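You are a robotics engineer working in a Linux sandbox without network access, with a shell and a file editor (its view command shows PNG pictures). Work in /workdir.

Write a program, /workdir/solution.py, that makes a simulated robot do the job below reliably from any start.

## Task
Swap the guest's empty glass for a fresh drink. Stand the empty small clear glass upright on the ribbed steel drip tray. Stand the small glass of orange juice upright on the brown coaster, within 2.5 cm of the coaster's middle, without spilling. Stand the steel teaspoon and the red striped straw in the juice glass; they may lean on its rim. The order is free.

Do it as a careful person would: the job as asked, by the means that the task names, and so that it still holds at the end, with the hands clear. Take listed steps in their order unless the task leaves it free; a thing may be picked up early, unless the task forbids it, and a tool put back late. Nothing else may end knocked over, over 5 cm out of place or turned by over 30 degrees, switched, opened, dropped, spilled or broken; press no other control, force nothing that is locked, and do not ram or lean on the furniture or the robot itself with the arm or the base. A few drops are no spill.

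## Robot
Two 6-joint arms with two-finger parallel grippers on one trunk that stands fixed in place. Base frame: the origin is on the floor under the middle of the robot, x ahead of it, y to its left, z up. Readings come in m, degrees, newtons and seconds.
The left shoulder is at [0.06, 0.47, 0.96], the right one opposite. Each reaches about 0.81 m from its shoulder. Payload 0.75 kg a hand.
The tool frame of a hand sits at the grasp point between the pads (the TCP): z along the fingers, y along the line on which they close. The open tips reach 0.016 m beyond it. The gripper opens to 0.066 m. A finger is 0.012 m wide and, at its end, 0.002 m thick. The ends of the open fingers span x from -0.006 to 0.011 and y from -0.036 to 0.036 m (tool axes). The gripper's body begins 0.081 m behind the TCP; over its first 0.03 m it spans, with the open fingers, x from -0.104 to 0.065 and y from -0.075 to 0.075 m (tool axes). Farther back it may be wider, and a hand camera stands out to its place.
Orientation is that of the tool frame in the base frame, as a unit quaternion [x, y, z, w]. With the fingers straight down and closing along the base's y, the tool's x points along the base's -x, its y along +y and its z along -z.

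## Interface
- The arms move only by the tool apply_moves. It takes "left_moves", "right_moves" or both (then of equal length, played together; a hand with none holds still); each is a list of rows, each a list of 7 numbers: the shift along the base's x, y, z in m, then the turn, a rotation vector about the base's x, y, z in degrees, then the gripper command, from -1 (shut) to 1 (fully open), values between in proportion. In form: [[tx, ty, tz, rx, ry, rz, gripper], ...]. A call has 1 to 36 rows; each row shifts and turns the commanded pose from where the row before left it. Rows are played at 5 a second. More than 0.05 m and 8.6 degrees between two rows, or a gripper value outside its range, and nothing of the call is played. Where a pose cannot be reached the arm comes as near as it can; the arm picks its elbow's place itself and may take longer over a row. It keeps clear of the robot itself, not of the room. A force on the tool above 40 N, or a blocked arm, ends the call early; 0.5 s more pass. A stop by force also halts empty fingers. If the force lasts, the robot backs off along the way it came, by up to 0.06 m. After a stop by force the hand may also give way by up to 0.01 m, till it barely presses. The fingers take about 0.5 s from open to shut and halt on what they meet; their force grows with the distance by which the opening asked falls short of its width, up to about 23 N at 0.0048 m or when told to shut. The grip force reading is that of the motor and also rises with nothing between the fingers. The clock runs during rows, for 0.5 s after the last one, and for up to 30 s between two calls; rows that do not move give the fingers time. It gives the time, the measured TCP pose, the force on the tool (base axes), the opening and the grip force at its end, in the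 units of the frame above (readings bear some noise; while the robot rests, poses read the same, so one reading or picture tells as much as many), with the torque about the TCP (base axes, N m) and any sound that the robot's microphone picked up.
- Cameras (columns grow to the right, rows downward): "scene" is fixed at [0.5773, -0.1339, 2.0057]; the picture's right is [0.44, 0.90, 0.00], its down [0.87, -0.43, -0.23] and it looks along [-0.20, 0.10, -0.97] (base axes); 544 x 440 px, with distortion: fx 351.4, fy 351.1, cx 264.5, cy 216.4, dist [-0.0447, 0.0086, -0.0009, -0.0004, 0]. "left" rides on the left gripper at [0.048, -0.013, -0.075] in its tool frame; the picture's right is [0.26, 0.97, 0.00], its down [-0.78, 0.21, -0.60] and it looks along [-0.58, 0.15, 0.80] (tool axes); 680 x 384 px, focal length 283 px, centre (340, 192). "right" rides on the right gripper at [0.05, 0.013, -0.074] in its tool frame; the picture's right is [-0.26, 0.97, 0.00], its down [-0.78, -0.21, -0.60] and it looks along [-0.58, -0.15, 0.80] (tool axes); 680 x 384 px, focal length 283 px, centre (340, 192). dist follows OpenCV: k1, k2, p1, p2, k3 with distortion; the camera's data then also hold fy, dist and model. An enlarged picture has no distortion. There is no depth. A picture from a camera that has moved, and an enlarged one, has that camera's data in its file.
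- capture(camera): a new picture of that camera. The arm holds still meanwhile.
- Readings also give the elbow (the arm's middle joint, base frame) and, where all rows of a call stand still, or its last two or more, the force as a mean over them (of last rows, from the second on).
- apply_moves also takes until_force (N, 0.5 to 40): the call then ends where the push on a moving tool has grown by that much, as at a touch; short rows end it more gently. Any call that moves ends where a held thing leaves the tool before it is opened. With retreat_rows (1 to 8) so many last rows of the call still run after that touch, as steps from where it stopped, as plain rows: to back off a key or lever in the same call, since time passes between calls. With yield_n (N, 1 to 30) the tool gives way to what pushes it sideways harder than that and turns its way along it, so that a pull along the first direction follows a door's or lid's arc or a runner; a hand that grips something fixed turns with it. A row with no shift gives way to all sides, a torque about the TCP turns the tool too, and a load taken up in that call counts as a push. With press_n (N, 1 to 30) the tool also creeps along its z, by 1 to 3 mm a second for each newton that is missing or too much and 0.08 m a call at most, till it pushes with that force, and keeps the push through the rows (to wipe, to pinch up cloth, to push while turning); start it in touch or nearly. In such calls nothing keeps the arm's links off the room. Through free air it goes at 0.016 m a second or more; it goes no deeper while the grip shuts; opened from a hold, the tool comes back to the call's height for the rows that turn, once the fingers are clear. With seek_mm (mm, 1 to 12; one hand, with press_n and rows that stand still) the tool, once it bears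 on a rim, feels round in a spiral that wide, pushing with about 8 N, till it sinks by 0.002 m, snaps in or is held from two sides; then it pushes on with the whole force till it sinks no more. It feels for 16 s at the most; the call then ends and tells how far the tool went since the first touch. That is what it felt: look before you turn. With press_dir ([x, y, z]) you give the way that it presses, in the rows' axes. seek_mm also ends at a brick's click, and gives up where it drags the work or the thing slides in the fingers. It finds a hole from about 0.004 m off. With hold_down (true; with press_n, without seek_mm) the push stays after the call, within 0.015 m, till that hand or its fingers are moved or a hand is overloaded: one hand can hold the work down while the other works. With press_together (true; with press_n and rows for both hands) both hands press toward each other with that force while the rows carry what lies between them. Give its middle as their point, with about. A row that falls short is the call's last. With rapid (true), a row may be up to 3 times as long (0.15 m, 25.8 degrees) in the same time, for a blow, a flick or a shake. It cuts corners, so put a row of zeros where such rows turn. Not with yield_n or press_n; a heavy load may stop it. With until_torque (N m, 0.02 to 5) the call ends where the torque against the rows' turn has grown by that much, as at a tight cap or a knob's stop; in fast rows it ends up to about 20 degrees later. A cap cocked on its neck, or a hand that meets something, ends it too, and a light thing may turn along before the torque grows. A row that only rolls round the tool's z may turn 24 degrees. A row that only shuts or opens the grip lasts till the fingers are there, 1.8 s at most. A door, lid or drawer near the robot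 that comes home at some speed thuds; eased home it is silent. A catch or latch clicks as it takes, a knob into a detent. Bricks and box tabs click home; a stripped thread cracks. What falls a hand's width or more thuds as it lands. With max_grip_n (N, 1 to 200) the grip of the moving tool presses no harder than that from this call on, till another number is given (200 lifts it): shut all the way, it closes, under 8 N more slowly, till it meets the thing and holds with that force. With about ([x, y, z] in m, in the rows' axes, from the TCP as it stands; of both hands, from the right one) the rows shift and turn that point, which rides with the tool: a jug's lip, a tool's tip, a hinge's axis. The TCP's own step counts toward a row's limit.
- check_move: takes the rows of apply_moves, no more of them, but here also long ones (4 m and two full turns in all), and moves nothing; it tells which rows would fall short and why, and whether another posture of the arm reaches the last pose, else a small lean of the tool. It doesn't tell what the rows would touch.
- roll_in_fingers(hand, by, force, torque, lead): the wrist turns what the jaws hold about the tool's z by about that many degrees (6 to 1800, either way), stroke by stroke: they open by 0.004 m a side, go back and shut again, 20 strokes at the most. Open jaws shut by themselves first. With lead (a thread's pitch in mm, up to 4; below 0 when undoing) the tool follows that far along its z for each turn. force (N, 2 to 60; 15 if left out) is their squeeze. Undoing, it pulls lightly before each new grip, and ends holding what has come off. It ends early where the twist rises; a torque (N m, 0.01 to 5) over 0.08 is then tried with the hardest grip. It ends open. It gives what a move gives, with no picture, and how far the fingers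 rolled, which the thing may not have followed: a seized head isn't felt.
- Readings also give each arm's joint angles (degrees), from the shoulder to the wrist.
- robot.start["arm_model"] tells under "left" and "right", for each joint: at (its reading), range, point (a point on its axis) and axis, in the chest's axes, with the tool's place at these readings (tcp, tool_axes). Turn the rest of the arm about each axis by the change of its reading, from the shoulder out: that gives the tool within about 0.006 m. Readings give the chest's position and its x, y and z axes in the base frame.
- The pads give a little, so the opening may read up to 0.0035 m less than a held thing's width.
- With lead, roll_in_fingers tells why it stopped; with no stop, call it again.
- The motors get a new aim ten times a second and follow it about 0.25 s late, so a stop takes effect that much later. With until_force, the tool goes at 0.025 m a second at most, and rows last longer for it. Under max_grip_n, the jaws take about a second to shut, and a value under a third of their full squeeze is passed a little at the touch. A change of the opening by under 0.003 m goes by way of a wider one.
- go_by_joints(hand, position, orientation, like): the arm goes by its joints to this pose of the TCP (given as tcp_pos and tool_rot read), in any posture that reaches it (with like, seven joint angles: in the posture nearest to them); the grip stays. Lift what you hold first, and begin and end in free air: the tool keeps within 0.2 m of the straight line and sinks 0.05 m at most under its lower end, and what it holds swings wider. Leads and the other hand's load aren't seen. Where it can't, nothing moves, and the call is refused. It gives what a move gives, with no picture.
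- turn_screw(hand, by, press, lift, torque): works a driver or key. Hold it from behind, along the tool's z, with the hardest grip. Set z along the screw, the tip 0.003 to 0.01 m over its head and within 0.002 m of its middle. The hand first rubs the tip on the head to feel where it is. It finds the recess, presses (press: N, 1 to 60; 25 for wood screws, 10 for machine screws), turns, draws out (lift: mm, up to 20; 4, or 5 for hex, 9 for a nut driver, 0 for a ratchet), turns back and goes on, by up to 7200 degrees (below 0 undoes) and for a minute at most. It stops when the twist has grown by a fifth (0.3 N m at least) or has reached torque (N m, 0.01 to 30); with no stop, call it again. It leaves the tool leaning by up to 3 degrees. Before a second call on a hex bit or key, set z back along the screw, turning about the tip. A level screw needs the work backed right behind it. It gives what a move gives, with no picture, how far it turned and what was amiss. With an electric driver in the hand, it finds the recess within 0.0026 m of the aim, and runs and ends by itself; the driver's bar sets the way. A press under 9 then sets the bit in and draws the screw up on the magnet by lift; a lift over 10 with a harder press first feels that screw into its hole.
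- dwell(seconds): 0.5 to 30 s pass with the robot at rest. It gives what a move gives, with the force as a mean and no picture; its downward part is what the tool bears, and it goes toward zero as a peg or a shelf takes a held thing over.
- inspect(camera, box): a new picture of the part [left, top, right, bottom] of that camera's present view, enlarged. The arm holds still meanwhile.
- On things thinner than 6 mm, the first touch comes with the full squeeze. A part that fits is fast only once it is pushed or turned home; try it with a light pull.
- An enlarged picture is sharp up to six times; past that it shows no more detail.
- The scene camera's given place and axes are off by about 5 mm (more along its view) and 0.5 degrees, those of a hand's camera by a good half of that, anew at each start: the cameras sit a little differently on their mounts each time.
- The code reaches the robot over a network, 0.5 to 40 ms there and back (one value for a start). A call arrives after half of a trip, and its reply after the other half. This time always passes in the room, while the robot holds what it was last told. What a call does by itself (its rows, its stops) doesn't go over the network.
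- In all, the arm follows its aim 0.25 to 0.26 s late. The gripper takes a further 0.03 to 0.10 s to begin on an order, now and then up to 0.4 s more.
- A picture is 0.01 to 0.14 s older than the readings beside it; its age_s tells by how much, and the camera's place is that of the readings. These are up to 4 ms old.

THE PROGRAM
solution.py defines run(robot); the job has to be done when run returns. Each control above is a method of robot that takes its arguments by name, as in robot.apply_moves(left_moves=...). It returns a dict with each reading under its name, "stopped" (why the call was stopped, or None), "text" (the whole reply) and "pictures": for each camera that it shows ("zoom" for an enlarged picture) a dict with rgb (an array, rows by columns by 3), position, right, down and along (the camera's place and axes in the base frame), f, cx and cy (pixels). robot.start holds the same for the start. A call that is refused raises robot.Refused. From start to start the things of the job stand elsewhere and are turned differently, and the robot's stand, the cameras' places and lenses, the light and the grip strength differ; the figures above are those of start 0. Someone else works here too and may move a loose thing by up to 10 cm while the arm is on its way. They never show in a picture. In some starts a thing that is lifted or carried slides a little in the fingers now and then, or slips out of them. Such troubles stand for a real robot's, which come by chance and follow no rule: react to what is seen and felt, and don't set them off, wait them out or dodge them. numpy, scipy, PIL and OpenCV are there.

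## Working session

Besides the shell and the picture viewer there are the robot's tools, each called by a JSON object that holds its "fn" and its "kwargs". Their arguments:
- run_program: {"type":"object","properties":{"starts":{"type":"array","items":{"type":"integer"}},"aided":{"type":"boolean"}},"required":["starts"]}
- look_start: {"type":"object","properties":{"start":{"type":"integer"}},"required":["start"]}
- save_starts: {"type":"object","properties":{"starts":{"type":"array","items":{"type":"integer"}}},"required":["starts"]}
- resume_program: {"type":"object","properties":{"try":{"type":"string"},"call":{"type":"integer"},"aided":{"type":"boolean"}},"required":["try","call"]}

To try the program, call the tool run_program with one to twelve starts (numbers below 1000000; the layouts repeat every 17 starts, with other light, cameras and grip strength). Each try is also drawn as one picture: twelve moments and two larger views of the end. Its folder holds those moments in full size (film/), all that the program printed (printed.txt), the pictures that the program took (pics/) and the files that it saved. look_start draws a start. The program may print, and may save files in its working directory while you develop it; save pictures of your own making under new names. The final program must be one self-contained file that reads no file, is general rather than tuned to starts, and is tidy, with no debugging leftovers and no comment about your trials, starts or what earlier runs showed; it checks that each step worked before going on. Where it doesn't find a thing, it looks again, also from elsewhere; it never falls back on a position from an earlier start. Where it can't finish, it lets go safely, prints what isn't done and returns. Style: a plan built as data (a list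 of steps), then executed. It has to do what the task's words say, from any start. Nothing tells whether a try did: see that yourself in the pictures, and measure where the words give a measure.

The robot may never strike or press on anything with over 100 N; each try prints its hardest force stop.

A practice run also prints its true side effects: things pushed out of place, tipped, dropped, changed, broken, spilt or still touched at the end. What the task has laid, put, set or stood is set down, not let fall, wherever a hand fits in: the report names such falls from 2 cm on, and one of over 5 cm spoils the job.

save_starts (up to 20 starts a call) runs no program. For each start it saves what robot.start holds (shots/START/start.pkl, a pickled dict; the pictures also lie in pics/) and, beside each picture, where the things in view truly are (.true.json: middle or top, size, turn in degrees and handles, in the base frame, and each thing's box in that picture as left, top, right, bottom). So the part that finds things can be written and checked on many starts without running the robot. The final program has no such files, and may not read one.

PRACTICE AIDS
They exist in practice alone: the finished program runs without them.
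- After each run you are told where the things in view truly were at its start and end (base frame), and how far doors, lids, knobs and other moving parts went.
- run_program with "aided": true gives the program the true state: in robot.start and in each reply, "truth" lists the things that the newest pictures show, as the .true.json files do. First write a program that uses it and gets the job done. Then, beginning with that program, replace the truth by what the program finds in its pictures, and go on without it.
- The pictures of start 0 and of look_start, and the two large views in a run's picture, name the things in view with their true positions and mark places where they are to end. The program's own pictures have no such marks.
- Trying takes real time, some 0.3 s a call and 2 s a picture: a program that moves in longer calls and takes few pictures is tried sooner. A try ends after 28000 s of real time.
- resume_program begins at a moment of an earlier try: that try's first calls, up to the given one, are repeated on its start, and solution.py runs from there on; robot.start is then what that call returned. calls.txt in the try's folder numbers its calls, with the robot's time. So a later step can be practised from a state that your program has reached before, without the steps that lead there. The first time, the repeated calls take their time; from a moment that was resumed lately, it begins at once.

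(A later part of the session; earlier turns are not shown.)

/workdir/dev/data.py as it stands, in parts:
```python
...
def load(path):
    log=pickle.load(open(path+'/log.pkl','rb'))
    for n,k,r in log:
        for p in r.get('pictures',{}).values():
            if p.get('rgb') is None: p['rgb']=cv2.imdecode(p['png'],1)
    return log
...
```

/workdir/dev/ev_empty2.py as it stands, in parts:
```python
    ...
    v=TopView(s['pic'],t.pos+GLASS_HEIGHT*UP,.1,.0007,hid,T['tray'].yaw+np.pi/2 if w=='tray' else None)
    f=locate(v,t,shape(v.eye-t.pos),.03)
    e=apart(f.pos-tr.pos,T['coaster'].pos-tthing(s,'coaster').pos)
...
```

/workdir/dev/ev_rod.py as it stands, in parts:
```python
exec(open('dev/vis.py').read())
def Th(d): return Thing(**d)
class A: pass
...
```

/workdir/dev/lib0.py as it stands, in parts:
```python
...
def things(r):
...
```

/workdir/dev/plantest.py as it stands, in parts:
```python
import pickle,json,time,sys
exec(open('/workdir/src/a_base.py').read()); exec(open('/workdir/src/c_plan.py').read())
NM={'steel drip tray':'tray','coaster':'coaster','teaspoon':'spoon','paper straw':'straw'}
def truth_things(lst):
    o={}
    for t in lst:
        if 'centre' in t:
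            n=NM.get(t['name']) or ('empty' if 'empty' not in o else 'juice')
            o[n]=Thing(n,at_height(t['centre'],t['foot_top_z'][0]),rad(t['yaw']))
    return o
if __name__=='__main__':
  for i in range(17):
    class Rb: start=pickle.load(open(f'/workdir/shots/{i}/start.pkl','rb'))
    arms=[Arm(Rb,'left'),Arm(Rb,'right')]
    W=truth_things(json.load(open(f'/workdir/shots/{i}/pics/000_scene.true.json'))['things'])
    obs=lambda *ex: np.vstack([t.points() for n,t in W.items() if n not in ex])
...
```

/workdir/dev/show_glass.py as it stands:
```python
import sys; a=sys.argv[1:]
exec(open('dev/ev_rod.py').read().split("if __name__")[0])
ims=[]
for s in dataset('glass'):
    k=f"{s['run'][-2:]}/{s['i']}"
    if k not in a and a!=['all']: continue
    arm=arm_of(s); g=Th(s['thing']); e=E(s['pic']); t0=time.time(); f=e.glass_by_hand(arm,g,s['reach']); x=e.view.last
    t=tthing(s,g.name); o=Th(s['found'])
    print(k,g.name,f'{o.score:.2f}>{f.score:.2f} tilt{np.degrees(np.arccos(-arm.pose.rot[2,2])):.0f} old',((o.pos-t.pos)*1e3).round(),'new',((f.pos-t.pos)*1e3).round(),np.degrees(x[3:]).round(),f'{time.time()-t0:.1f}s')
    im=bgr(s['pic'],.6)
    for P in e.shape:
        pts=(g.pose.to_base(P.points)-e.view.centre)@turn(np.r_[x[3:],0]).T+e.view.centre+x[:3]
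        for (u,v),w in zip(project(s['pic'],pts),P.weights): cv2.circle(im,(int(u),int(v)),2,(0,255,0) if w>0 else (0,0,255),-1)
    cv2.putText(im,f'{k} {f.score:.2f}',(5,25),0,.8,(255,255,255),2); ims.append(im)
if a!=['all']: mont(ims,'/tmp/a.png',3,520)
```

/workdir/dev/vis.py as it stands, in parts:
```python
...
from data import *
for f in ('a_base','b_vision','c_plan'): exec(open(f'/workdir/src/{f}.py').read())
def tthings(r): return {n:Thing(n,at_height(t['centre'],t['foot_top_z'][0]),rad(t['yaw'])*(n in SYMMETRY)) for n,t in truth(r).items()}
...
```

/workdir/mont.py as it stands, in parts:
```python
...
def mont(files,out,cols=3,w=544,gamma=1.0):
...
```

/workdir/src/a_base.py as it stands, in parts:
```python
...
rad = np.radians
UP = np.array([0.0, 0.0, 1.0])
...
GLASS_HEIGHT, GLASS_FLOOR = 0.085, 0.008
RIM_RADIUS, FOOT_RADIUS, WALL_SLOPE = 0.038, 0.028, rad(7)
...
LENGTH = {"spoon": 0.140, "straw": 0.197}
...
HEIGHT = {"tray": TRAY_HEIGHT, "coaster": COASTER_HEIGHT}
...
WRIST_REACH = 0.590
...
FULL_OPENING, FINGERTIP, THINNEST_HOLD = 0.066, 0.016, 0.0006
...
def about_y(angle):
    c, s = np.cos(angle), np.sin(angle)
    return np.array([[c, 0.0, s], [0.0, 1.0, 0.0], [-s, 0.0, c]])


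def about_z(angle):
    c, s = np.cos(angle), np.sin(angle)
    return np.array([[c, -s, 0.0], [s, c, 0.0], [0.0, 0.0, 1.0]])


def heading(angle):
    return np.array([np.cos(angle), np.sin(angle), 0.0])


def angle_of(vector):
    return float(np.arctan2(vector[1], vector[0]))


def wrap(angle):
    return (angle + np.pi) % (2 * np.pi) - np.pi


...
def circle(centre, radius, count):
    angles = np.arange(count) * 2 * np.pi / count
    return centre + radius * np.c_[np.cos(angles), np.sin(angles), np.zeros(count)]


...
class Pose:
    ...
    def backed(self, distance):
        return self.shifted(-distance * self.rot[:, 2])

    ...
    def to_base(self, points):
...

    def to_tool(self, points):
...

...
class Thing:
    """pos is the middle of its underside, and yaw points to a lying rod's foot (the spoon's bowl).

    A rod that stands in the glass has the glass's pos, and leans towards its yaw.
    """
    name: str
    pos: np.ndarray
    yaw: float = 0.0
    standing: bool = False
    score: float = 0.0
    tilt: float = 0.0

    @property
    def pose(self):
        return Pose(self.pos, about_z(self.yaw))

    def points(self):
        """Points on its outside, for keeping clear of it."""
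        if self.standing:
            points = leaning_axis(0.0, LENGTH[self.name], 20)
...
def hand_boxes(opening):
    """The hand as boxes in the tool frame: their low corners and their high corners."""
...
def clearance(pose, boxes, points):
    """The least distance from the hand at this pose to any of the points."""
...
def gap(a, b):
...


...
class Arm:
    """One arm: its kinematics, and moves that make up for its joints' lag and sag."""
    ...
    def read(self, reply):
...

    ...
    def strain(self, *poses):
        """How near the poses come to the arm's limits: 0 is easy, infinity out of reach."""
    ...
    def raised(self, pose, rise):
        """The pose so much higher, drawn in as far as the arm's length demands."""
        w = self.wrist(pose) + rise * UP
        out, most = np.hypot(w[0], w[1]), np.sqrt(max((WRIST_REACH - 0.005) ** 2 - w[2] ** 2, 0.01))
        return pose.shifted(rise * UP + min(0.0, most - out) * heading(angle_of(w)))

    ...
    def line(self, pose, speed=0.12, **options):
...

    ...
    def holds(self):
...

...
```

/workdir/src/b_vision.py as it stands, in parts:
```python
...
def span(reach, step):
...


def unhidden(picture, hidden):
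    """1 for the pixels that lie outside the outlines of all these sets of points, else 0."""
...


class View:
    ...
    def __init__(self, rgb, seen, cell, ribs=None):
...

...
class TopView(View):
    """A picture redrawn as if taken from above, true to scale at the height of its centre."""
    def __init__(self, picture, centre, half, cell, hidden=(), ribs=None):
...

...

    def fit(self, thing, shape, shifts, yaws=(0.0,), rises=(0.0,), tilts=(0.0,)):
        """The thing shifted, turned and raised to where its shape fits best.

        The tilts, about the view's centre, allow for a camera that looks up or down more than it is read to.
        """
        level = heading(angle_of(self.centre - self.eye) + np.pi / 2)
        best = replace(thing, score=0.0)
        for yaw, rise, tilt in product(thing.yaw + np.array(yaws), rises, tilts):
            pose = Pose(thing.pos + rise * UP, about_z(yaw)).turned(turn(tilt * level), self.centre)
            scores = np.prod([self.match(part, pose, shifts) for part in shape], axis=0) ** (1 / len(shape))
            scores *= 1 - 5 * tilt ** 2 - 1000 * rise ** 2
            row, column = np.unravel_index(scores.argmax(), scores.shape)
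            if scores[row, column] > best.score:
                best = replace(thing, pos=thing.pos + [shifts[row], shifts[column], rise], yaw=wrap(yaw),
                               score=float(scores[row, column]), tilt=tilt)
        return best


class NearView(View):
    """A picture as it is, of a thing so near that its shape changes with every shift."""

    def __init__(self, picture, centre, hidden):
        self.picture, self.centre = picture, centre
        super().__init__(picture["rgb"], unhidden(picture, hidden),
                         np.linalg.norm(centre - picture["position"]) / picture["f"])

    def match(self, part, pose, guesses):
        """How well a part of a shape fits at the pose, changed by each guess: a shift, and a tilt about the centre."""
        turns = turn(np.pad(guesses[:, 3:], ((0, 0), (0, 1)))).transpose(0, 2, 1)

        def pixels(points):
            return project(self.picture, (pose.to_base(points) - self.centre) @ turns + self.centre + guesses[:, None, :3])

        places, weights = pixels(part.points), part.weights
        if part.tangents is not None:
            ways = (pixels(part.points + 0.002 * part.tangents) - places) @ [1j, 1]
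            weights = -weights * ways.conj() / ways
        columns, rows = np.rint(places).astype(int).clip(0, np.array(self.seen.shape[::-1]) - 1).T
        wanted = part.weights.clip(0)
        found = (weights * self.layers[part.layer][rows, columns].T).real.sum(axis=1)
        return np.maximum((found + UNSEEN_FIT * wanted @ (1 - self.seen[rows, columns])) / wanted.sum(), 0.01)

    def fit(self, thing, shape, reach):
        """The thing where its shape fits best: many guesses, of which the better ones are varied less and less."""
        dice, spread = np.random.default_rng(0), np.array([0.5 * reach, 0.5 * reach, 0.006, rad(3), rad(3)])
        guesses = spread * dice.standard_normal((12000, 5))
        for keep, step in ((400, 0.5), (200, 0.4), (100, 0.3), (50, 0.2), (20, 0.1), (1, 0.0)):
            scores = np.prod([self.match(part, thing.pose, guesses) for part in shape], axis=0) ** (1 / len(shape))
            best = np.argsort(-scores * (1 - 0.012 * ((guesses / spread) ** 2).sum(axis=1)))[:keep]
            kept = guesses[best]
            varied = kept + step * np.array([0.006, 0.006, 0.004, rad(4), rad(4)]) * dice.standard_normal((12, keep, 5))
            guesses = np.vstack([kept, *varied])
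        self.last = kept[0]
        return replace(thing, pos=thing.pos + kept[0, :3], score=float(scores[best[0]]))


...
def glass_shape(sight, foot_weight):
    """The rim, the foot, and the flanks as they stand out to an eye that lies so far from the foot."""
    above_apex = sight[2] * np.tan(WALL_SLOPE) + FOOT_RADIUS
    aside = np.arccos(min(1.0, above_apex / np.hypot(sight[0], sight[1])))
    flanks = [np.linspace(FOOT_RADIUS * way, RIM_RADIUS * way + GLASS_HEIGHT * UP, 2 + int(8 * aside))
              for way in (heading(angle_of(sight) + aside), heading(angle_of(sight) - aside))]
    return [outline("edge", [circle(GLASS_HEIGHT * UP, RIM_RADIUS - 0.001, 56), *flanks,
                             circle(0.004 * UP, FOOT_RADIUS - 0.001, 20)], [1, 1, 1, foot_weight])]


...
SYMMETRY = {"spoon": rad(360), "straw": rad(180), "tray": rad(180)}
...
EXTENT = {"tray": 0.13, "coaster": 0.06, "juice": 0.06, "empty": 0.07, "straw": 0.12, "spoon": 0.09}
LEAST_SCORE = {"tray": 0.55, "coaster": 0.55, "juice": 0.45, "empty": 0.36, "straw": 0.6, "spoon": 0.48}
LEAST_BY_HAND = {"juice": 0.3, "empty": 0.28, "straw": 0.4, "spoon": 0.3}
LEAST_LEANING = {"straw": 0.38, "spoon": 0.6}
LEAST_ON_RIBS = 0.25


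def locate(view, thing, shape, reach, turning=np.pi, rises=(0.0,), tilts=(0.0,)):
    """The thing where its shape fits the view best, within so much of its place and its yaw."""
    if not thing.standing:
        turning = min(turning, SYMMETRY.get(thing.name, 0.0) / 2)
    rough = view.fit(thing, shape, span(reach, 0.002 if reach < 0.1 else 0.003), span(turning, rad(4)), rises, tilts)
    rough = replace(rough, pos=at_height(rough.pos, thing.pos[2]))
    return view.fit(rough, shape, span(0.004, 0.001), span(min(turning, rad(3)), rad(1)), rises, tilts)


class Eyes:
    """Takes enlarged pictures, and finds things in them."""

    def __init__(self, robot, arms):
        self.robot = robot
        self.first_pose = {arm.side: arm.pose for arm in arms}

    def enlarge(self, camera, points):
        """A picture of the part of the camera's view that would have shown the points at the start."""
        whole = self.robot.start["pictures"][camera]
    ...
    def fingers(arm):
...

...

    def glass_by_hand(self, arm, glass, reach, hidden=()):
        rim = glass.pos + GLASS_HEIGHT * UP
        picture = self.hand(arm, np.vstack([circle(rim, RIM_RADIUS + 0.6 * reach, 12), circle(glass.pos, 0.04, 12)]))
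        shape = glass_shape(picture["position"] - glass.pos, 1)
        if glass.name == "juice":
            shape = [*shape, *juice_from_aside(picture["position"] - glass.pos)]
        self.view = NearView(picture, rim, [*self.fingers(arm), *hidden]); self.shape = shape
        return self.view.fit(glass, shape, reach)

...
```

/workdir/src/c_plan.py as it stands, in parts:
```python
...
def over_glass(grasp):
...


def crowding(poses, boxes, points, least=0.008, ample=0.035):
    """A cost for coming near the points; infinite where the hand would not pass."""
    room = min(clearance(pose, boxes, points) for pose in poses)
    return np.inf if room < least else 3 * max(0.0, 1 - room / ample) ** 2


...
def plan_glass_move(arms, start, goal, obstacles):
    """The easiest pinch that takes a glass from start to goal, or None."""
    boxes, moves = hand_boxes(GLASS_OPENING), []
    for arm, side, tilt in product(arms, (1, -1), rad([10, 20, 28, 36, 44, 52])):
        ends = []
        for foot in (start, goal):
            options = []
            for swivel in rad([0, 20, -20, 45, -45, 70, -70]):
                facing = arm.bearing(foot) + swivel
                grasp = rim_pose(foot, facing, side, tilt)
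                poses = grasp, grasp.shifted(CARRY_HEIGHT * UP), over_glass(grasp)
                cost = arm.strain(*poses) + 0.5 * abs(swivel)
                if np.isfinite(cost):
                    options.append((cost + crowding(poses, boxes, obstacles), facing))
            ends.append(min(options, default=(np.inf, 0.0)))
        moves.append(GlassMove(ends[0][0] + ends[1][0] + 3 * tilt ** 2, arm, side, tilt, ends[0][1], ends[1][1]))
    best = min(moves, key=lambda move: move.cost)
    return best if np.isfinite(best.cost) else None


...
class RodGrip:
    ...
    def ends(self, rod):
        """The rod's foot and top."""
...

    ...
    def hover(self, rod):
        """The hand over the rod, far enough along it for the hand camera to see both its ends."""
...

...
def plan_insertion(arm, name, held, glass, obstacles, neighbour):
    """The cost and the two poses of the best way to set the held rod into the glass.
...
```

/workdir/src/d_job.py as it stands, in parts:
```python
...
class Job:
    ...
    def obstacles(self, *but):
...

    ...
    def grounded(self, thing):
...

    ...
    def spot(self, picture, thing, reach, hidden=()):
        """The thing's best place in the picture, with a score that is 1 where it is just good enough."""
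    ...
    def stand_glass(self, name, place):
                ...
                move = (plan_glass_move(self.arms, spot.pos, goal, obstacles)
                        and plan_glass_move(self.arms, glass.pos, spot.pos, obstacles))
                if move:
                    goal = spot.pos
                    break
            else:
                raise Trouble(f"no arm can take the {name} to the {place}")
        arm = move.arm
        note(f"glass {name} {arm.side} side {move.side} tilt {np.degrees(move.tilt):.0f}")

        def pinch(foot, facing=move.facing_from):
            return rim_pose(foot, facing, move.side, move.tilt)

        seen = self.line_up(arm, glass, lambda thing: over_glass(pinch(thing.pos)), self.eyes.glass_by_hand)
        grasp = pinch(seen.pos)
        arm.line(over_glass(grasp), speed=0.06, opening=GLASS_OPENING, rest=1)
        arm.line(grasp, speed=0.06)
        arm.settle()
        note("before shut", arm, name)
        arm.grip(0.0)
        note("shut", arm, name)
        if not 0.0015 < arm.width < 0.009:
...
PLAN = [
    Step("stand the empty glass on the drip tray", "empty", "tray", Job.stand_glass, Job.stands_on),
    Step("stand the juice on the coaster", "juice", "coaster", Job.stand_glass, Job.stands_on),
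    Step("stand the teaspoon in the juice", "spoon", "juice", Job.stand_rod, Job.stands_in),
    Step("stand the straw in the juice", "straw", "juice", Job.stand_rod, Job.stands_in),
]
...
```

View /tmp/a.png

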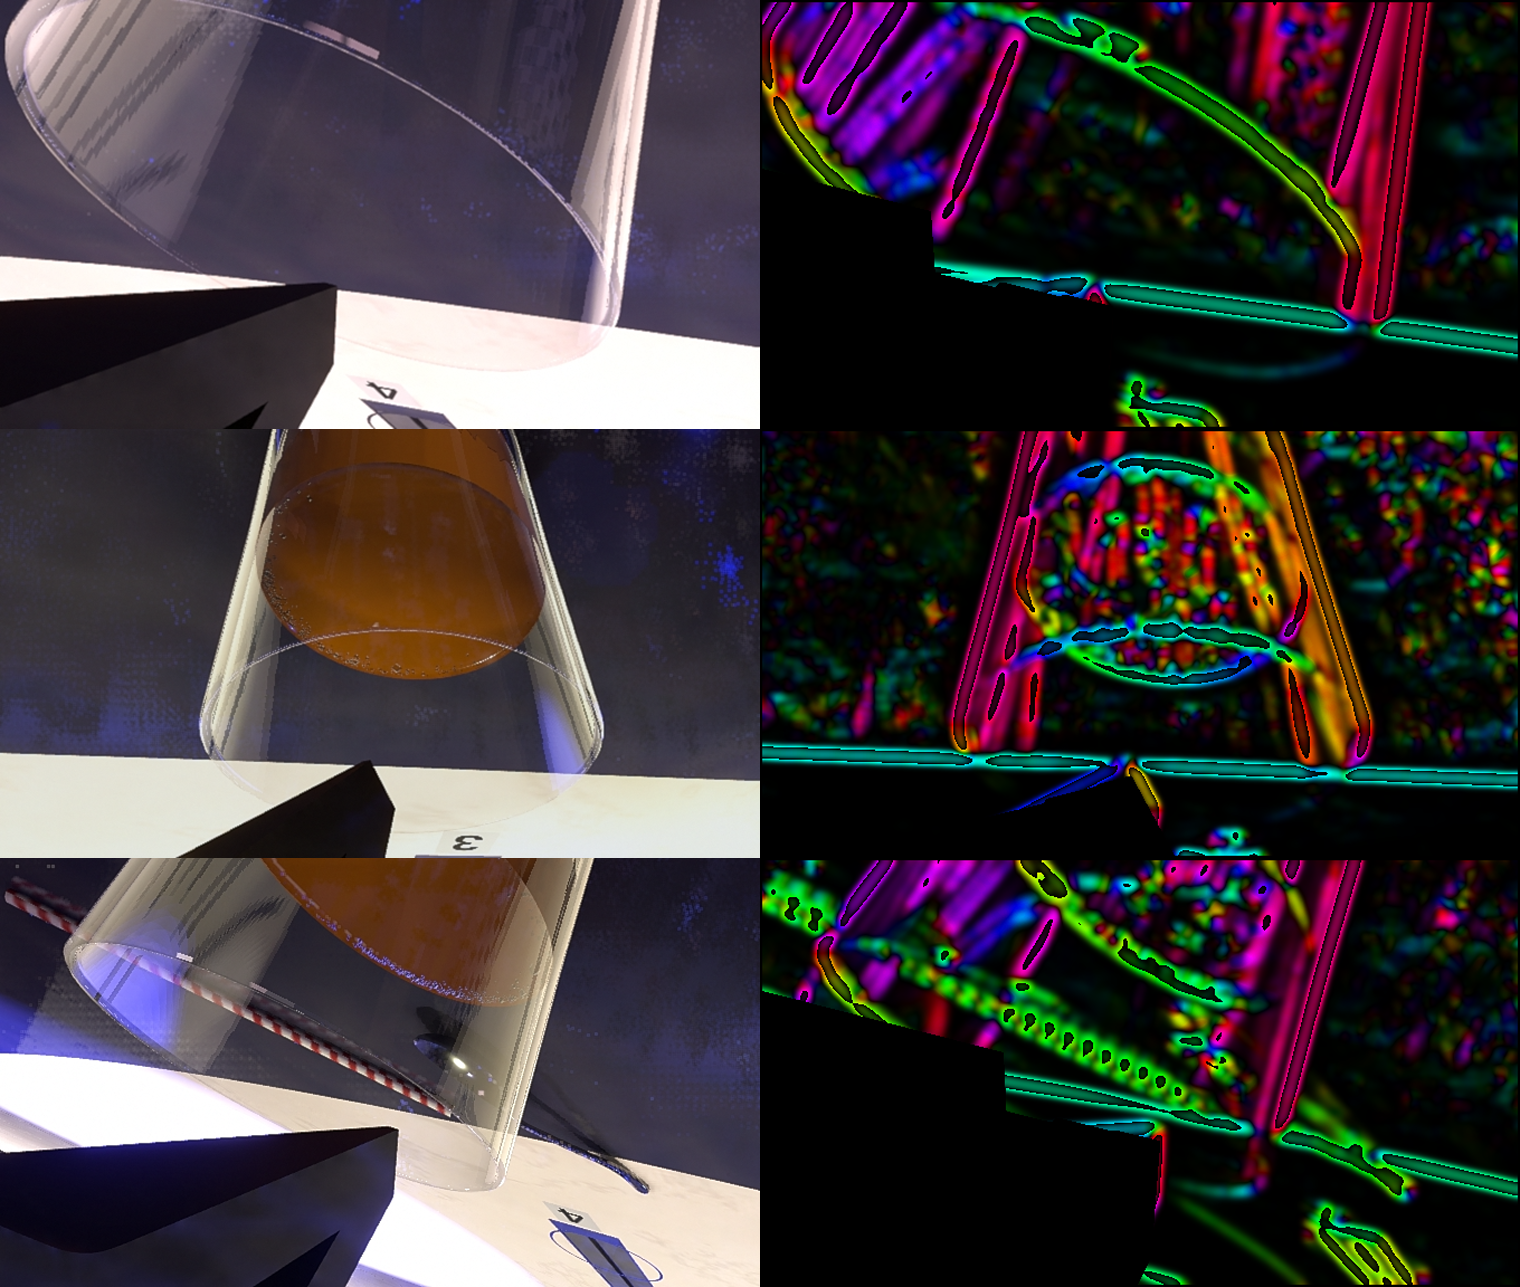

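```bash
cd /workdir; python3 - <<'E'
p='/workdir/src/b_vision.py'; s=open(p).read()
def rep(a,b):
    global s
    assert s.count(a)==1,(s.count(a),a); s=s.replace(a,b)
rep('''    def fit(self, thing, shape, shifts, yaws=(0.0,), rises=(0.0,), tilts=(0.0,)):
        """The thing shifted, turned and raised to where its shape fits best.''','''    def fit(self, thing, shape, shifts, yaws, tilts):
        """The thing shifted and turned to where its shape fits best.''')
rep('''        for yaw, rise, tilt in product(thing.yaw + np.array(yaws), rises, tilts):
            pose = Pose(thing.pos + rise * UP, about_z(yaw))''','''        for yaw, tilt in product(thing.yaw + yaws, tilts):
            pose = Pose(thing.pos, about_z(yaw))''')
rep(''' - 1000 * rise ** 2''','')
rep('''[shifts[row], shifts[column], rise], yaw=wrap(yaw),
                               score=float(scores[row, column]), tilt=tilt)
        return best
''','''[shifts[row], shifts[column], 0], yaw=wrap(yaw),
                               score=float(scores[row, column]))
        return best

    def locate(self, thing, shape, reach, turning=np.pi, tilts=(0.0,)):
        """The thing where its shape fits best, within so much of its place and its yaw."""
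        if not thing.standing:
            turning = min(turning, SYMMETRY.get(thing.name, 0.0) / 2)
        rough = self.fit(thing, shape, span(reach, 0.002 if reach < 0.1 else 0.003), span(turning, rad(4)), tilts)
        return self.fit(rough, shape, span(0.004, 0.001), span(min(turning, rad(3)), rad(1)), tilts)
''')
a=s.index('def locate(view'); b=s.index('class Eyes')
s=s[:a]+s[b:]
import re
s=re.sub(r'locate\(view, ',r'view.locate(',s)
rep('''    def __init__(self, picture, centre, hidden):
        self.picture, self.centre = picture, centre
        super().__init__(picture["rgb"], unhidden(picture, hidden),
                         np.linalg.norm(centre - picture["position"]) / picture["f"])''','''    def __init__(self, picture, centre, pivot, hidden):
        self.picture, self.pivot = picture, pivot
        super().__init__(picture["rgb"], unhidden(picture, hidden),
                         np.linalg.norm(centre - picture["position"]) / picture["f"])''')
rep('a tilt about the centre."""','a tilt about the pivot."""')
rep('(pose.to_base(points) - self.centre) @ turns + self.centre + guesses[:, None, :3])','(pose.to_base(points) + guesses[:, None, :3] - self.pivot) @ turns + self.pivot)')
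rep('''    def fit(self, thing, shape, reach):
        """The thing where its shape fits best: many''','''    def locate(self, thing, shape, reach):
        """The thing where its shape fits best: many''')
rep('NearView(picture, rim, [*self.fingers(arm), *hidden])','NearView(picture, rim, arm.pose.pos, self.fingers(arm))')
rep('self.view.fit(glass','self.view.locate(glass')
rep('def glass_by_hand(self, arm, glass, reach, hidden=()):','def glass_by_hand(self, arm, glass, reach):')
rep('circle(rim, RIM_RADIUS + 0.6 * reach, 12)','circle(rim, RIM_RADIUS + 0.025, 12)')
rep('RIM_RADIUS - 0.001, 56','RIM_RADIUS - 0.0005, 56')
rep('2 + int(8 * aside))','2 + int(10 * aside))')
rep('''LEAST_SCORE = {"tray": 0.55, "coaster": 0.55, "juice": 0.45, "empty": 0.36, "straw": 0.6, "spoon": 0.48}''','''LEAST_SCORE = {"tray": 0.55, "coaster": 0.55, "juice": 0.45, "empty": 0.33, "straw": 0.6, "spoon": 0.44}''')
rep('LEAST_ON_RIBS = 0.25','LEAST_ON_RIBS = 0.21')
rep('"spoon": 0.3}\nLEAST_LEANING','"spoon": 0.36}\nLEAST_LEANING')
open(p,'w').write(s)
p='/workdir/src/a_base.py'; s=open(p).read()
rep('    tilt: float = 0.0\n','')
rep('(WRIST_REACH - 0.005) ** 2','(WRIST_REACH - 0.015) ** 2')
open(p,'w').write(s)
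E
sed -i 's/def Th(d): return Thing(\*\*d)/def Th(d): return Thing(**{k:v for k,v in d.items() if k!="tilt"})/; s/locate(v,/v.locate(/g' dev/ev_*.py
sed -i 's/-e.view.centre)@turn(np.r_\[x\[3:\],0\]).T+e.view.centre+x\[:3\]/+x[:3]-e.view.pivot)@turn(np.r_[x[3:],0]).T+e.view.pivot/' dev/show_glass.py
python3 dev/show_glass.py all
```

```text
32/23 empty 0.44>0.53 tilt35 old [ -5. -10.   0.] new [-9. -5.  7.] [ 1. -3.] 1.2s
32/46 juice 0.69>0.53 tilt27 old [-7. -8.  0.] new [-7. -9.  4.] [2. 3.] 1.1s
33/23 empty 0.48>0.51 tilt11 old [-7.  6.  4.] new [-6.  3.  2.] [1. 0.] 1.1s
33/25 empty 0.46>0.48 tilt12 old [-7.  8.  4.] new [-4.  5.  3.] [1. 2.] 1.0s
33/48 empty 0.55>0.69 tilt12 old [-9.  1.  4.] new [-7. -1.  5.] [2. 2.] 1.0s
33/66 juice 0.57>0.75 tilt20 old [-7.  5.  4.] new [-6.  1.  2.] [4. 1.] 1.1s
34/23 empty 0.56>0.61 tilt11 old [0. 2. 0.] new [ 0.  3. -1.] [-3.  0.] 1.0s
34/43 juice 0.56>0.67 tilt29 old [-2.  3.  4.] new [ 5.  1. -4.] [-1.  1.] 1.2s
35/23 empty 0.51>0.55 tilt36 old [-7.  4.  4.] new [-5.  5.  4.] [-1.  3.] 1.1s
35/25 empty 0.46>0.59 tilt36 old [-7.  3.  4.] new [-4.  6.  3.] [-2.  3.] 1.3s
35/48 empty 0.28>0.35 tilt35 old [27. -8. -4.] new [12.  1. -4.] [-2.  1.] 1.4s
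35/53 empty 0.49>0.59 tilt28 old [-6.  4.  4.] new [-4.  5.  4.] [-1.  3.] 1.3s
35/73 juice 0.55>0.52 tilt37 old [-7. 12.  0.] new [-5. 12.  3.] [3. 4.] 1.4s
36/23 empty 0.31>0.39 tilt12 old [0. 1. 4.] new [-2. -0.  4.] [-0. -3.] 0.8s
36/25 empty 0.39>0.49 tilt12 old [-3.  3.  8.] new [-4.  1.  8.] [ 1. -1.] 0.9s
36/46 juice 0.41>0.64 tilt28 old [-7. -8.  4.] new [-6. -4.  7.] [-0. -2.] 1.3s
37/23 empty 0.48>0.53 tilt21 old [-4.  5.  0.] new [-2.  4.  0.] [1. 2.] 1.1s
37/49 empty 0.53>0.60 tilt21 old [-5.  7.  0.] new [-4.  6.  1.] [1. 2.] 1.0s
37/71 juice 0.53>0.82 tilt12 old [-2.  6.  0.] new [-0.  4.  2.] [2. 2.] 1.2s
38/23 empty 0.51>0.52 tilt44 old [-1.  4.  4.] new [-0.  4.  3.] [-2.  1.] 0.9s
38/25 empty 0.39>0.50 tilt45 old [-1.  4.  4.] new [-0.  4.  4.] [-1.  2.] 0.8s
38/46 empty 0.43>0.50 tilt44 old [ 18. -10.  -8.] new [-8.  3.  3.] [-4. -2.] 0.9s
38/48 empty 0.39>0.54 tilt44 old [ 1. -2.  0.] new [ 21. -17. -13.] [4. 3.] 0.8s
38/50 empty 0.42>0.53 tilt44 old [-8.  0.  4.] new [-7.  2.  4.] [-2.  1.] 0.8s
38/72 juice 0.51>0.57 tilt28 old [-6.  0.  4.] new [-5. -2.  2.] [-1.  0.] 0.8s
39/23 empty 0.49>0.57 tilt36 old [ 1.  3. -4.] new [-1.  0. -0.] [ 4. -1.] 0.7s
39/25 empty 0.52>0.63 tilt36 old [ 0.  2. -4.] new [-2.  0. -1.] [ 3. -1.] 0.7s
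39/46 juice 0.43>0.65 tilt35 old [9. 5. 0.] new [ 3. 12. -4.] [-6. -1.] 0.8s
41/23 empty 0.59>0.73 tilt43 old [2. 7. 4.] new [-2.  4.  4.] [-2. -3.] 0.7s
41/50 empty 0.44>0.65 tilt42 old [-10.  19.   0.] new [-8.  9. -2.] [ 2. -2.] 0.7s
41/52 empty 0.49>0.56 tilt44 old [-6.  8.  0.] new [-6.  5. -3.] [ 2. -2.] 0.7s
41/57 empty 0.43>0.47 tilt51 old [ 1.  4. -4.] new [-3.  6. -3.] [ 1. -0.] 0.7s
41/59 empty 0.45>0.45 tilt51 old [ 0.  3. -4.] new [-3.  6. -2.] [ 1. -0.] 0.8s
41/80 juice 0.64>0.81 tilt28 old [0. 1. 8.] new [2. 3. 5.] [-2. -1.] 1.0s
42/23 empty 0.47>0.49 tilt27 old [  2. -11.   0.] new [-3. -5.  6.] [ 1. -1.] 0.8s
42/25 empty 0.46>0.51 tilt28 old [-2. -7.  4.] new [-4. -6.  5.] [ 0. -1.] 0.8s
42/47 empty 0.51>0.66 tilt28 old [-5. -3.  8.] new [-6. -4.  8.] [ 1. -2.] 1.3s
42/69 juice 0.85>0.80 tilt20 old [-2.  0.  4.] new [-2.  1.  3.] [-1. -0.] 1.5s
44/23 empty 0.38>0.42 tilt36 old [-5. -2. -4.] new [-6. -9. -1.] [ 5. -4.] 0.9s
44/45 juice 0.38>0.33 tilt52 old [ 13. -35.  -4.] new [-38.  -8.  -6.] [-3.  1.] 1.1s
44/49 juice 0.39>0.35 tilt52 old [-16. -13.   0.] new [-33. -29.   1.] [2. 5.] 1.0s
44/51 juice 0.40>0.36 tilt52 old [-12. -17.  -8.] new [-13. -15.  -8.] [-2.  1.] 1.0s
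44/62 juice 0.37>0.35 tilt52 old [ 16. -31.   0.] new [ -7. -26.  -4.] [7. 2.] 1.1s
44/64 juice 0.50>0.36 tilt52 old [  2. -19.   0.] new [  3. -30.  -7.] [ 4. -0.] 1.1s
44/66 juice 0.40>0.37 tilt52 old [ -6. -32.  -8.] new [ -7. -29.  -6.] [-1.  2.] 1.2s
44/79 juice 0.40>0.33 tilt52 old [ 19. -32.   0.] new [-21. -13.  -6.] [3. 1.] 1.4s
44/81 juice 0.46>0.34 tilt52 old [  2. -18.   0.] new [ -5. -19.  -2.] [0. 3.] 1.3s
44/83 juice 0.38>0.38 tilt52 old [  5. -22.   0.] new [ -8. -25.  -3.] [1. 3.] 1.3s
44/92 juice 0.39>0.40 tilt52 old [-10. -12.  -4.] new [  1. -16. -16.] [-2.  3.] 1.4s
44/101 juice 0.40>0.36 tilt52 old [  9. -55.   4.] new [ -9. -16.  -3.] [ 5. -1.] 1.6s
44/103 juice 0.27>0.28 tilt52 old [ 17. -68.   4.] new [  5. -34. -12.] [2. 5.] 1.3s
44/107 juice 0.39>0.39 tilt52 old [-11. -13.  -4.] new [  1. -19. -18.] [-1.  2.] 1.2s
44/115 juice 0.39>0.35 tilt52 old [  7. -52.   4.] new [ -8. -16.  -5.] [ 4. -1.] 1.2s
44/117 juice 0.27>0.31 tilt52 old [  4. -32.  -8.] new [  6. -32. -12.] [0. 4.] 1.3s
44/119 juice 0.36>0.38 tilt52 old [  4. -44.   8.] new [  7. -24. -15.] [-0.  3.] 1.2s
45/23 empty 0.51>0.65 tilt20 old [10.  1.  0.] new [ 3. -5.  4.] [ 3. -1.] 1.2s
45/25 empty 0.48>0.61 tilt21 old [ 1. -3.  8.] new [ 3. -5.  4.] [ 3. -1.] 1.1s
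45/27 empty 0.50>0.66 tilt21 old [9. 0. 4.] new [ 1. -5.  6.] [ 2. -1.] 1.1s
45/53 empty 0.55>0.78 tilt20 old [ 3. -3.  4.] new [ 2. -4.  3.] [ 2. -1.] 1.2s
45/55 empty 0.58>0.80 tilt21 old [ 0. -3.  8.] new [ 1. -5.  5.] [ 2. -1.] 1.1s
45/75 juice 0.39>0.60 tilt35 old [ 0. -9. -4.] new [ 2. -8. -0.] [4. 1.] 1.5s
```

```bash
cd /workdir; python3 - <<'E'
def edit(p):
    global s,path
    path=p; s=open(p).read()
def rep(a,b):
    global s
    assert s.count(a)==1,(s.count(a),a); s=s.replace(a,b); open(path,'w').write(s)
edit('/workdir/src/c_plan.py')
rep('''def crowding(''','''def lookout(arm, foot, facing, tilt, obstacles):
    """A pose over the glass from which the hand camera sees its whole rim."""
    pose = Pose(foot + GLASS_HEIGHT * UP, about_z(facing) @ about_y(np.pi - min(tilt, rad(20)))).backed(0.035)
    poses = [arm.raised(pose, rise) for rise in np.arange(0.012, 0.14, 0.015)]
    return next((pose for pose in poses if clearance(pose, hand_boxes(FULL_OPENING), obstacles) > 0.02), poses[-1])


def crowding(''')
rep('rad([10, 20, 28, 36, 44, 52])','rad([10, 20, 28, 36, 44])')
edit('/workdir/src/d_job.py')
rep('''lambda thing: over_glass(pinch(thing.pos)), self.eyes.glass_by_hand)''','''lambda thing: lookout(arm, thing.pos, move.facing_from, move.tilt, obstacles),
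                            self.eyes.glass_by_hand)''')
rep('''        note(f"glass {name} {arm.side} side {move.side} tilt {np.degrees(move.tilt):.0f}")''','''        note(f"glass {name} {arm.side} side {move.side} tilt {np.degrees(move.tilt):.0f} cost {move.cost:.1f}")''')
E
cat > dev/chain.py <<'E'
import pickle,json,time,sys
for f in ('a_base','b_vision','c_plan','d_job'): exec(open(f'/workdir/src/{f}.py').read())
exec(open('/workdir/dev/plantest.py').read().split('\n',2)[2].split("if __name__")[0])
OUT=[]
def note(t,*a):
    if t.startswith(('glass','rod','direct','ins')): OUT.append(t[:60].split(' Thing')[0].replace('flip False ','').replace(' from 0.096','').replace(' from 0.160','').replace('roll 0','').replace('pitch ','p').replace('rod ','').replace('glass ',''))
def rehearse(*a): pass
class Mock(Job):
    def line_up(s,arm,thing,hover,by_hand):
        if not np.isfinite(arm.strain(hover(thing))): OUT.append('HOVER?')
        return thing
    def travel(s,*a,**k): pass
    def park(s,arm): pass
    def carry_glass(s,*a): pass
    def take_rod(s,g,rod):
        note(f"rod {g.name} {g.arm.side[0]} flip {g.flip} pitch {np.degrees(g.pitch):.0f} roll {np.degrees(g.roll):.0f} from {g.from_foot:.3f}")
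        return g.pose(rod).to_tool(g.ends(rod))
    def lay_rod(s,g,held,spot): s.things[spot.name]=spot; OUT.append(f'laid {spot.pos[:2].round(2)} {np.degrees(spot.yaw):.0f}')
    def insert(s,arm,name,held,glass,nb):
        del s.things[name]; c,p=plan_insertion(arm,name,held,glass,s.obstacles(),nb); f,t=p[1].to_base(held); note(f'ins {c:.1f}')
        s.things[name]=Thing(name,glass.pos,angle_of(t-f),True)
Arm.follow=lambda *a,**k:None; Arm.line=Arm.settle=Arm.grip=Arm.follow
def chain(i,seed):
    class Rb: start=pickle.load(open(f'/workdir/shots/{i}/start.pkl','rb'))
    W=truth_things(json.load(open(f'/workdir/shots/{i}/pics/000_scene.true.json'))['things'])
    j=Mock(Rb); j.lost=set(); j.things=W; rng=np.random.default_rng(seed*100+i); OUT.clear()
    for a in j.arms: a.width=.004
    j.footprint=np.vstack([W[n].points()[:,:2] for n in (*HEIGHT,*LENGTH)])
    if seed:
        e=rng.normal(0,.009,3)*[1,1,0]
        for t in W.values(): t.pos=t.pos+e
        j.footprint+=e[:2]
    if seed>=MOVED:
        n=rng.choice(['spoon','spoon','straw','straw','juice','empty'])
        while True:
            t=replace(W[n],pos=W[n].pos+rng.uniform(.04,.1)*heading(rng.uniform(0,7)),yaw=W[n].yaw+rng.uniform(-.5,.5))
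            if gap(t.points(),j.obstacles(n))>.01 and t.points()[:,0].min()>j.footprint[:,0].min()-.02: break
        W[n]=j.grounded(t); OUT.append(f'moved {n} {t.pos[:2].round(2)} {np.degrees(t.yaw):.0f}')
    ok=True; t0=time.time()
    for st in PLAN:
        for k in range(5):
            if st.holds(j,st.thing,st.place): break
            try: st.do(j,st.thing,st.place)
            except Trouble as e: OUT.append('FAIL '+str(e)); ok=False; break
    print(i,seed,' | '.join(OUT),f'{time.time()-t0:.0f}s',flush=True); return j
MOVED=10
if __name__=='__main__':
  for seed in map(int,sys.argv[1].split(',')):
    for i in (map(int,sys.argv[2].split(',')) if len(sys.argv)>2 else range(17)): chain(i,seed)
E
export OMP_NUM_THREADS=1; (python3 dev/chain.py 0 0,1,2,3,4,5,6,7,8 >/tmp/o1 & python3 dev/chain.py 0 9,10,11,12,13,14,15,16 > /tmp/o2; wait); cat /tmp/o1 /tmp/o2
```

```text
0 0 empty left side 1 tilt 20 cost 0.4 | juice left side 1 tilt 28 cost 0.9 | direct inf relayed 1.8 | spoon r p-25  from 0.095 | laid [ 0.44 -0.07] -68 | spoon l p30  | ins 0.3 | direct 4.0 relayed 6.1 | straw r p30 roll 7 | ins 1.7 10s
1 0 empty left side 1 tilt 28 cost 0.7 | juice left side 1 tilt 44 cost 2.3 | direct inf relayed 3.1 | spoon r flip True p-35  from 0.077 | laid [ 0.44 -0.07] -68 | spoon l p30  | ins 0.3 | straw r p20  | ins 2.1 6s
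2 0 empty left side -1 tilt 10 cost 0.1 | juice left side 1 tilt 28 cost 0.9 | spoon l p30 roll -7 | ins 0.2 | direct inf relayed 1.8 | straw r p-35  from 0.134 | laid [ 0.44 -0.03] 90 | straw l p20  | ins 0.2 7s
3 0 empty left side 1 tilt 10 cost 0.1 | juice left side 1 tilt 10 cost 0.1 | direct 9.0 relayed 1.5 | spoon r p30  from 0.095 | laid [0.44 0.  ] 0 | spoon l p30  | ins 0.3 | direct inf relayed 1.6 | straw r p20  from 0.134 | laid [ 0.48 -0.07] -22 | straw l p30  | ins 0.1 13s
4 0 empty left side 1 tilt 10 cost 0.1 | juice left side 1 tilt 28 cost 0.9 | direct inf relayed 8.8 | spoon r flip True p-35 roll -7 from 0.077 | laid [ 0.48 -0.07] -68 | spoon l p30 roll 7 | ins 0.3 | straw r p20  | ins 2.0 8s
5 0 empty left side 1 tilt 36 cost 1.4 | juice right side 1 tilt 28 cost 1.1 | direct inf relayed 1.3 | spoon r p-15  from 0.095 | laid [ 0.51 -0.24] -45 | spoon r p20  | ins 0.8 | straw r p20  | ins 0.8 7s
6 0 empty left side 1 tilt 20 cost 0.4 | juice left side -1 tilt 36 cost 1.5 | direct 3.0 relayed 2.4 | spoon r p20  | ins 2.8 | straw r p20  | ins 2.0 8s
7 0 empty left side 1 tilt 20 cost 0.6 | juice right side 1 tilt 28 cost 0.9 | direct inf relayed 1.7 | spoon r p-25  from 0.095 | laid [ 0.48 -0.21] -45 | spoon r p20  | ins 0.8 | straw r p20  | ins 0.5 7s
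8 0 empty left side 1 tilt 28 cost 0.8 | juice right side 1 tilt 20 cost 0.7 | direct 9.7 relayed 2.9 | spoon r p-25 roll -7 from 0.077 | laid [ 0.51 -0.24] 90 | spoon r p20  | ins 0.6 | straw r p20  | ins 0.5 7s
9 0 empty left side 1 tilt 10 cost 0.1 | juice left side 1 tilt 28 cost 0.9 | direct 3.3 relayed 4.2 | spoon l p30  | ins 0.3 | straw r p20  | ins 1.8 7s
10 0 empty left side 1 tilt 36 cost 1.3 | juice left side 1 tilt 44 cost 4.0 | direct inf relayed inf None | FAIL no arm can take the spoon to the juice | direct inf relayed 4.1 | straw r p10  from 0.134 | laid [ 0.62 -0.28] 180 | direct inf relayed 4.1 | straw r p10  from 0.134 | laid [ 0.62 -0.28] 180 | direct inf relayed 4.1 | straw r p10  from 0.134 | laid [ 0.62 -0.28] 180 | direct inf relayed 4.1 | straw r p10  from 0.134 | laid [ 0.62 -0.28] 180 | direct inf relayed 4.1 | straw r p10  from 0.134 | laid [ 0.62 -0.28] 180 15s
11 0 empty left side 1 tilt 20 cost 0.4 | juice left side 1 tilt 36 cost 2.2 | direct inf relayed 2.1 | spoon r p-35  from 0.095 | laid [ 0.44 -0.07] -68 | spoon l p30  | ins 0.3 | direct inf relayed 1.5 | straw r p-25  from 0.108 | laid [ 0.44 -0.07] 90 | straw l p30  | ins 0.1 11s
12 0 empty left side 1 tilt 10 cost 0.1 | juice left side 1 tilt 44 cost 2.4 | direct inf relayed 3.6 | spoon r p-35  from 0.095 | laid [ 0.44 -0.07] -45 | spoon l p30  | ins 0.3 | straw r p20  | ins 1.3 8s
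13 0 empty left side -1 tilt 44 cost 2.3 | juice right side 1 tilt 28 cost 0.9 | spoon r p20  | ins 0.6 | straw r p20  | ins 0.5 2s
14 0 empty left side 1 tilt 28 cost 1.0 | juice right side 1 tilt 20 cost 0.6 | spoon r p20  | ins 0.6 | straw r p10  | ins 0.5 3s
15 0 empty left side -1 tilt 36 cost 1.3 | juice right side 1 tilt 28 cost 1.1 | spoon r p10  | ins 1.2 | straw r p20  | ins 0.8 3s
16 0 empty left side 1 tilt 10 cost 0.1 | juice left side 1 tilt 20 cost 0.7 | direct 3.4 relayed 2.6 | spoon r p30  | ins 2.9 | straw r p20  | ins 1.6 8s
```

```bash
cd /workdir; cat > /tmp/v.py <<'E'
import sys; sys.argv=['x']
exec(open('dev/chain.py').read().split("if __name__")[0]); from mont import mont
ims=[]
for i in range(17):
    st=pickle.load(open(f'/workdir/shots/{i}/start.pkl','rb')); p=st['pictures']['scene']
    v=TopView(p,np.array([.55,0,.9]),.6,.002); im=np.ascontiguousarray((255*(v.rgb[::-1,::-1,::-1]/255.)**.6).astype(np.uint8))
    for x in (.3,.4,.5,.6,.7): r=int(v.middle-(x-.55)/.002); cv2.line(im,(0,r),(30,r),(0,255,0),1); cv2.line(im,(570,r),(600,r),(0,255,0),1); cv2.putText(im,str(x),(32,r+4),0,.4,(0,255,0))
    im=im[170:450].copy(); cv2.putText(im,str(i),(100,25),0,.8,(0,0,255),2); ims.append(im)
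mont(ims,'/tmp/a.png',3,560)
E
PYTHONPATH=. python3 /tmp/v.py
```

```text
Traceback (most recent call last):
  File "/tmp/v.py", line 2, in <module>
    exec(open('dev/chain.py').read().split("if __name__")[0]); from mont import mont
    ~~~~^^^^^^^^^^^^^^^^^^^^^^^^^^^^^^^^^^^^^^^^^^^^^^^^^^^^^
  File "<string>", line 3
    exec(open('/workdir/dev/plantest.py').read().split('\n',2)[2].split("
                                                                        ^
SyntaxError: unterminated string literal (detected at line 3)
```

View /tmp/a.png

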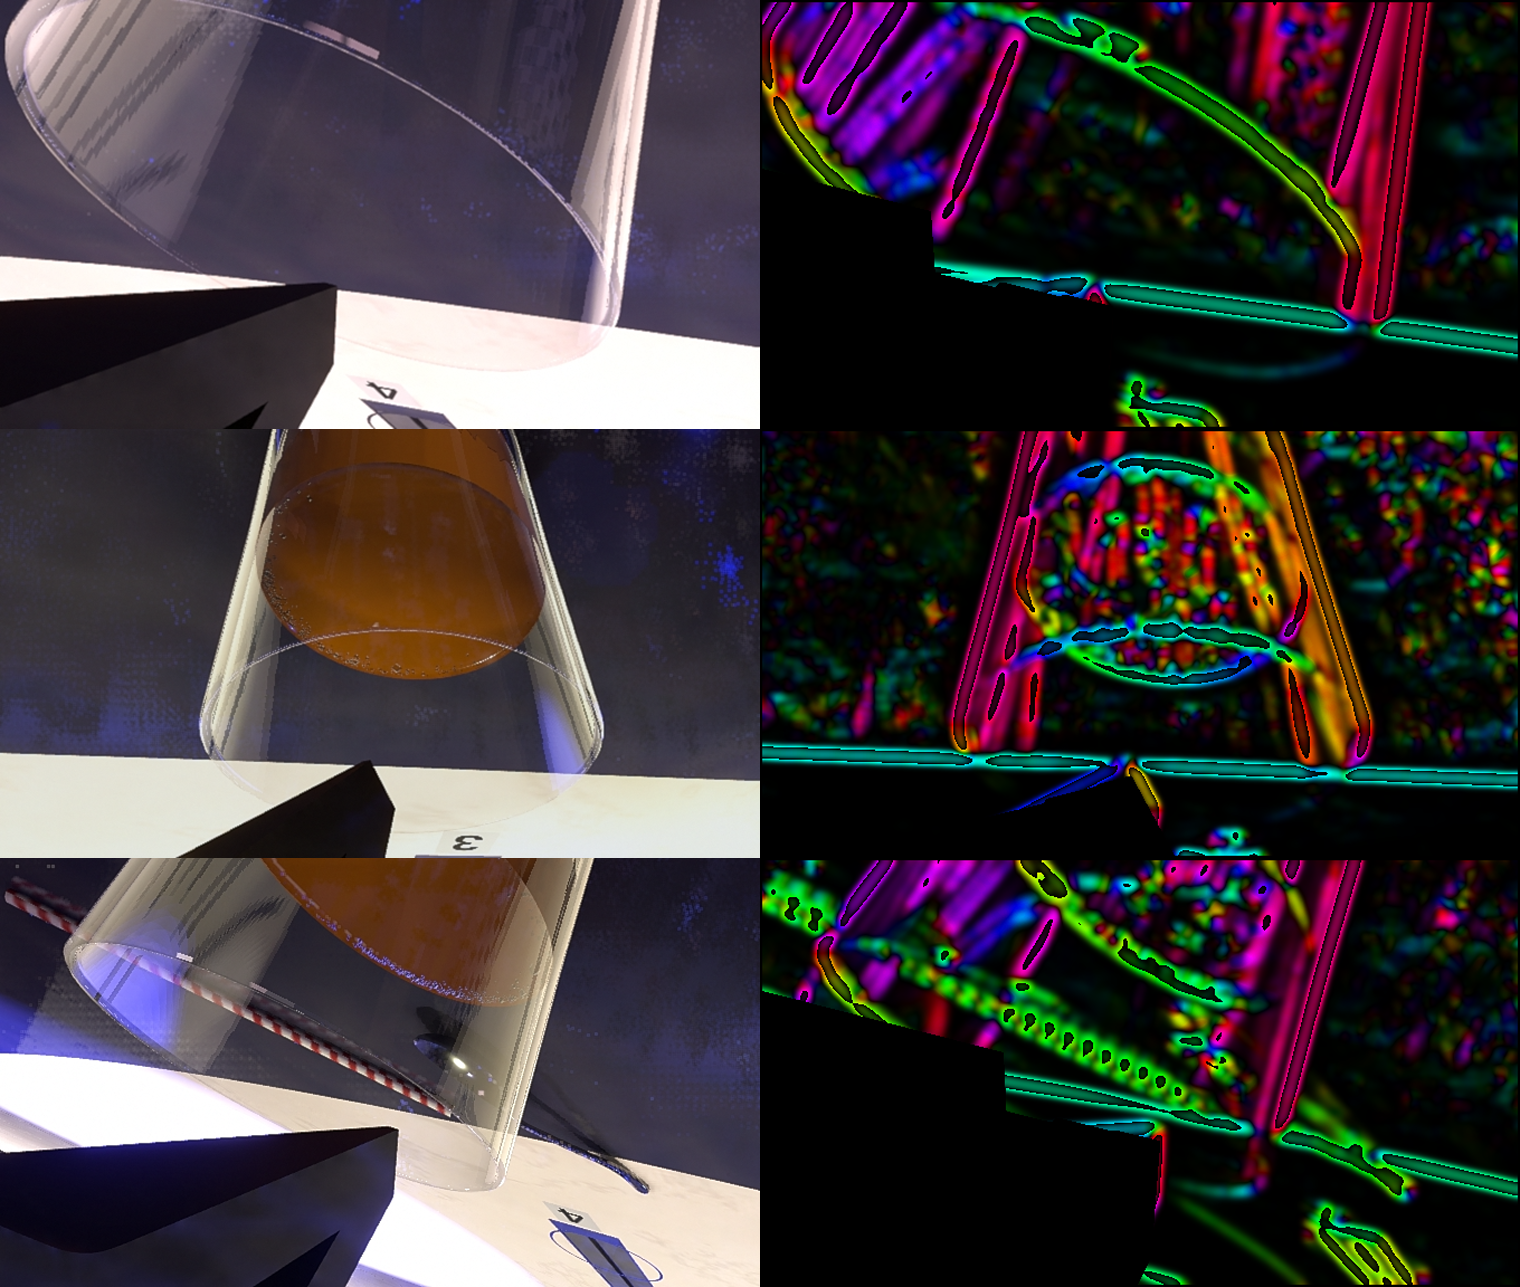

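```bash
cd /workdir; sed -i 's#^exec(open(.dev/chain.py.).read().split("if __name__")\[0\]);#sys.path.insert(0,"dev"); from chain import *;#' /tmp/v.py; PYTHONPATH=. python3 /tmp/v.py
```

```text
Traceback (most recent call last):
  File "/tmp/v.py", line 2, in <module>
    sys.path.insert(0,"dev"); from chain import *; from mont import mont
                              ^^^^^^^^^^^^^^^^^^^
  File "/workdir/dev/chain.py", line 2, in <module>
    for f in ('a_base','b_vision','c_plan','d_job'): exec(open(f'/workdir/src/{f}.py').read())
                                                     ~~~~^^^^^^^^^^^^^^^^^^^^^^^^^^^^^^^^^^^^^
  File "<string>", line 12, in <module>
ModuleNotFoundError: No module named 'cv2'
```

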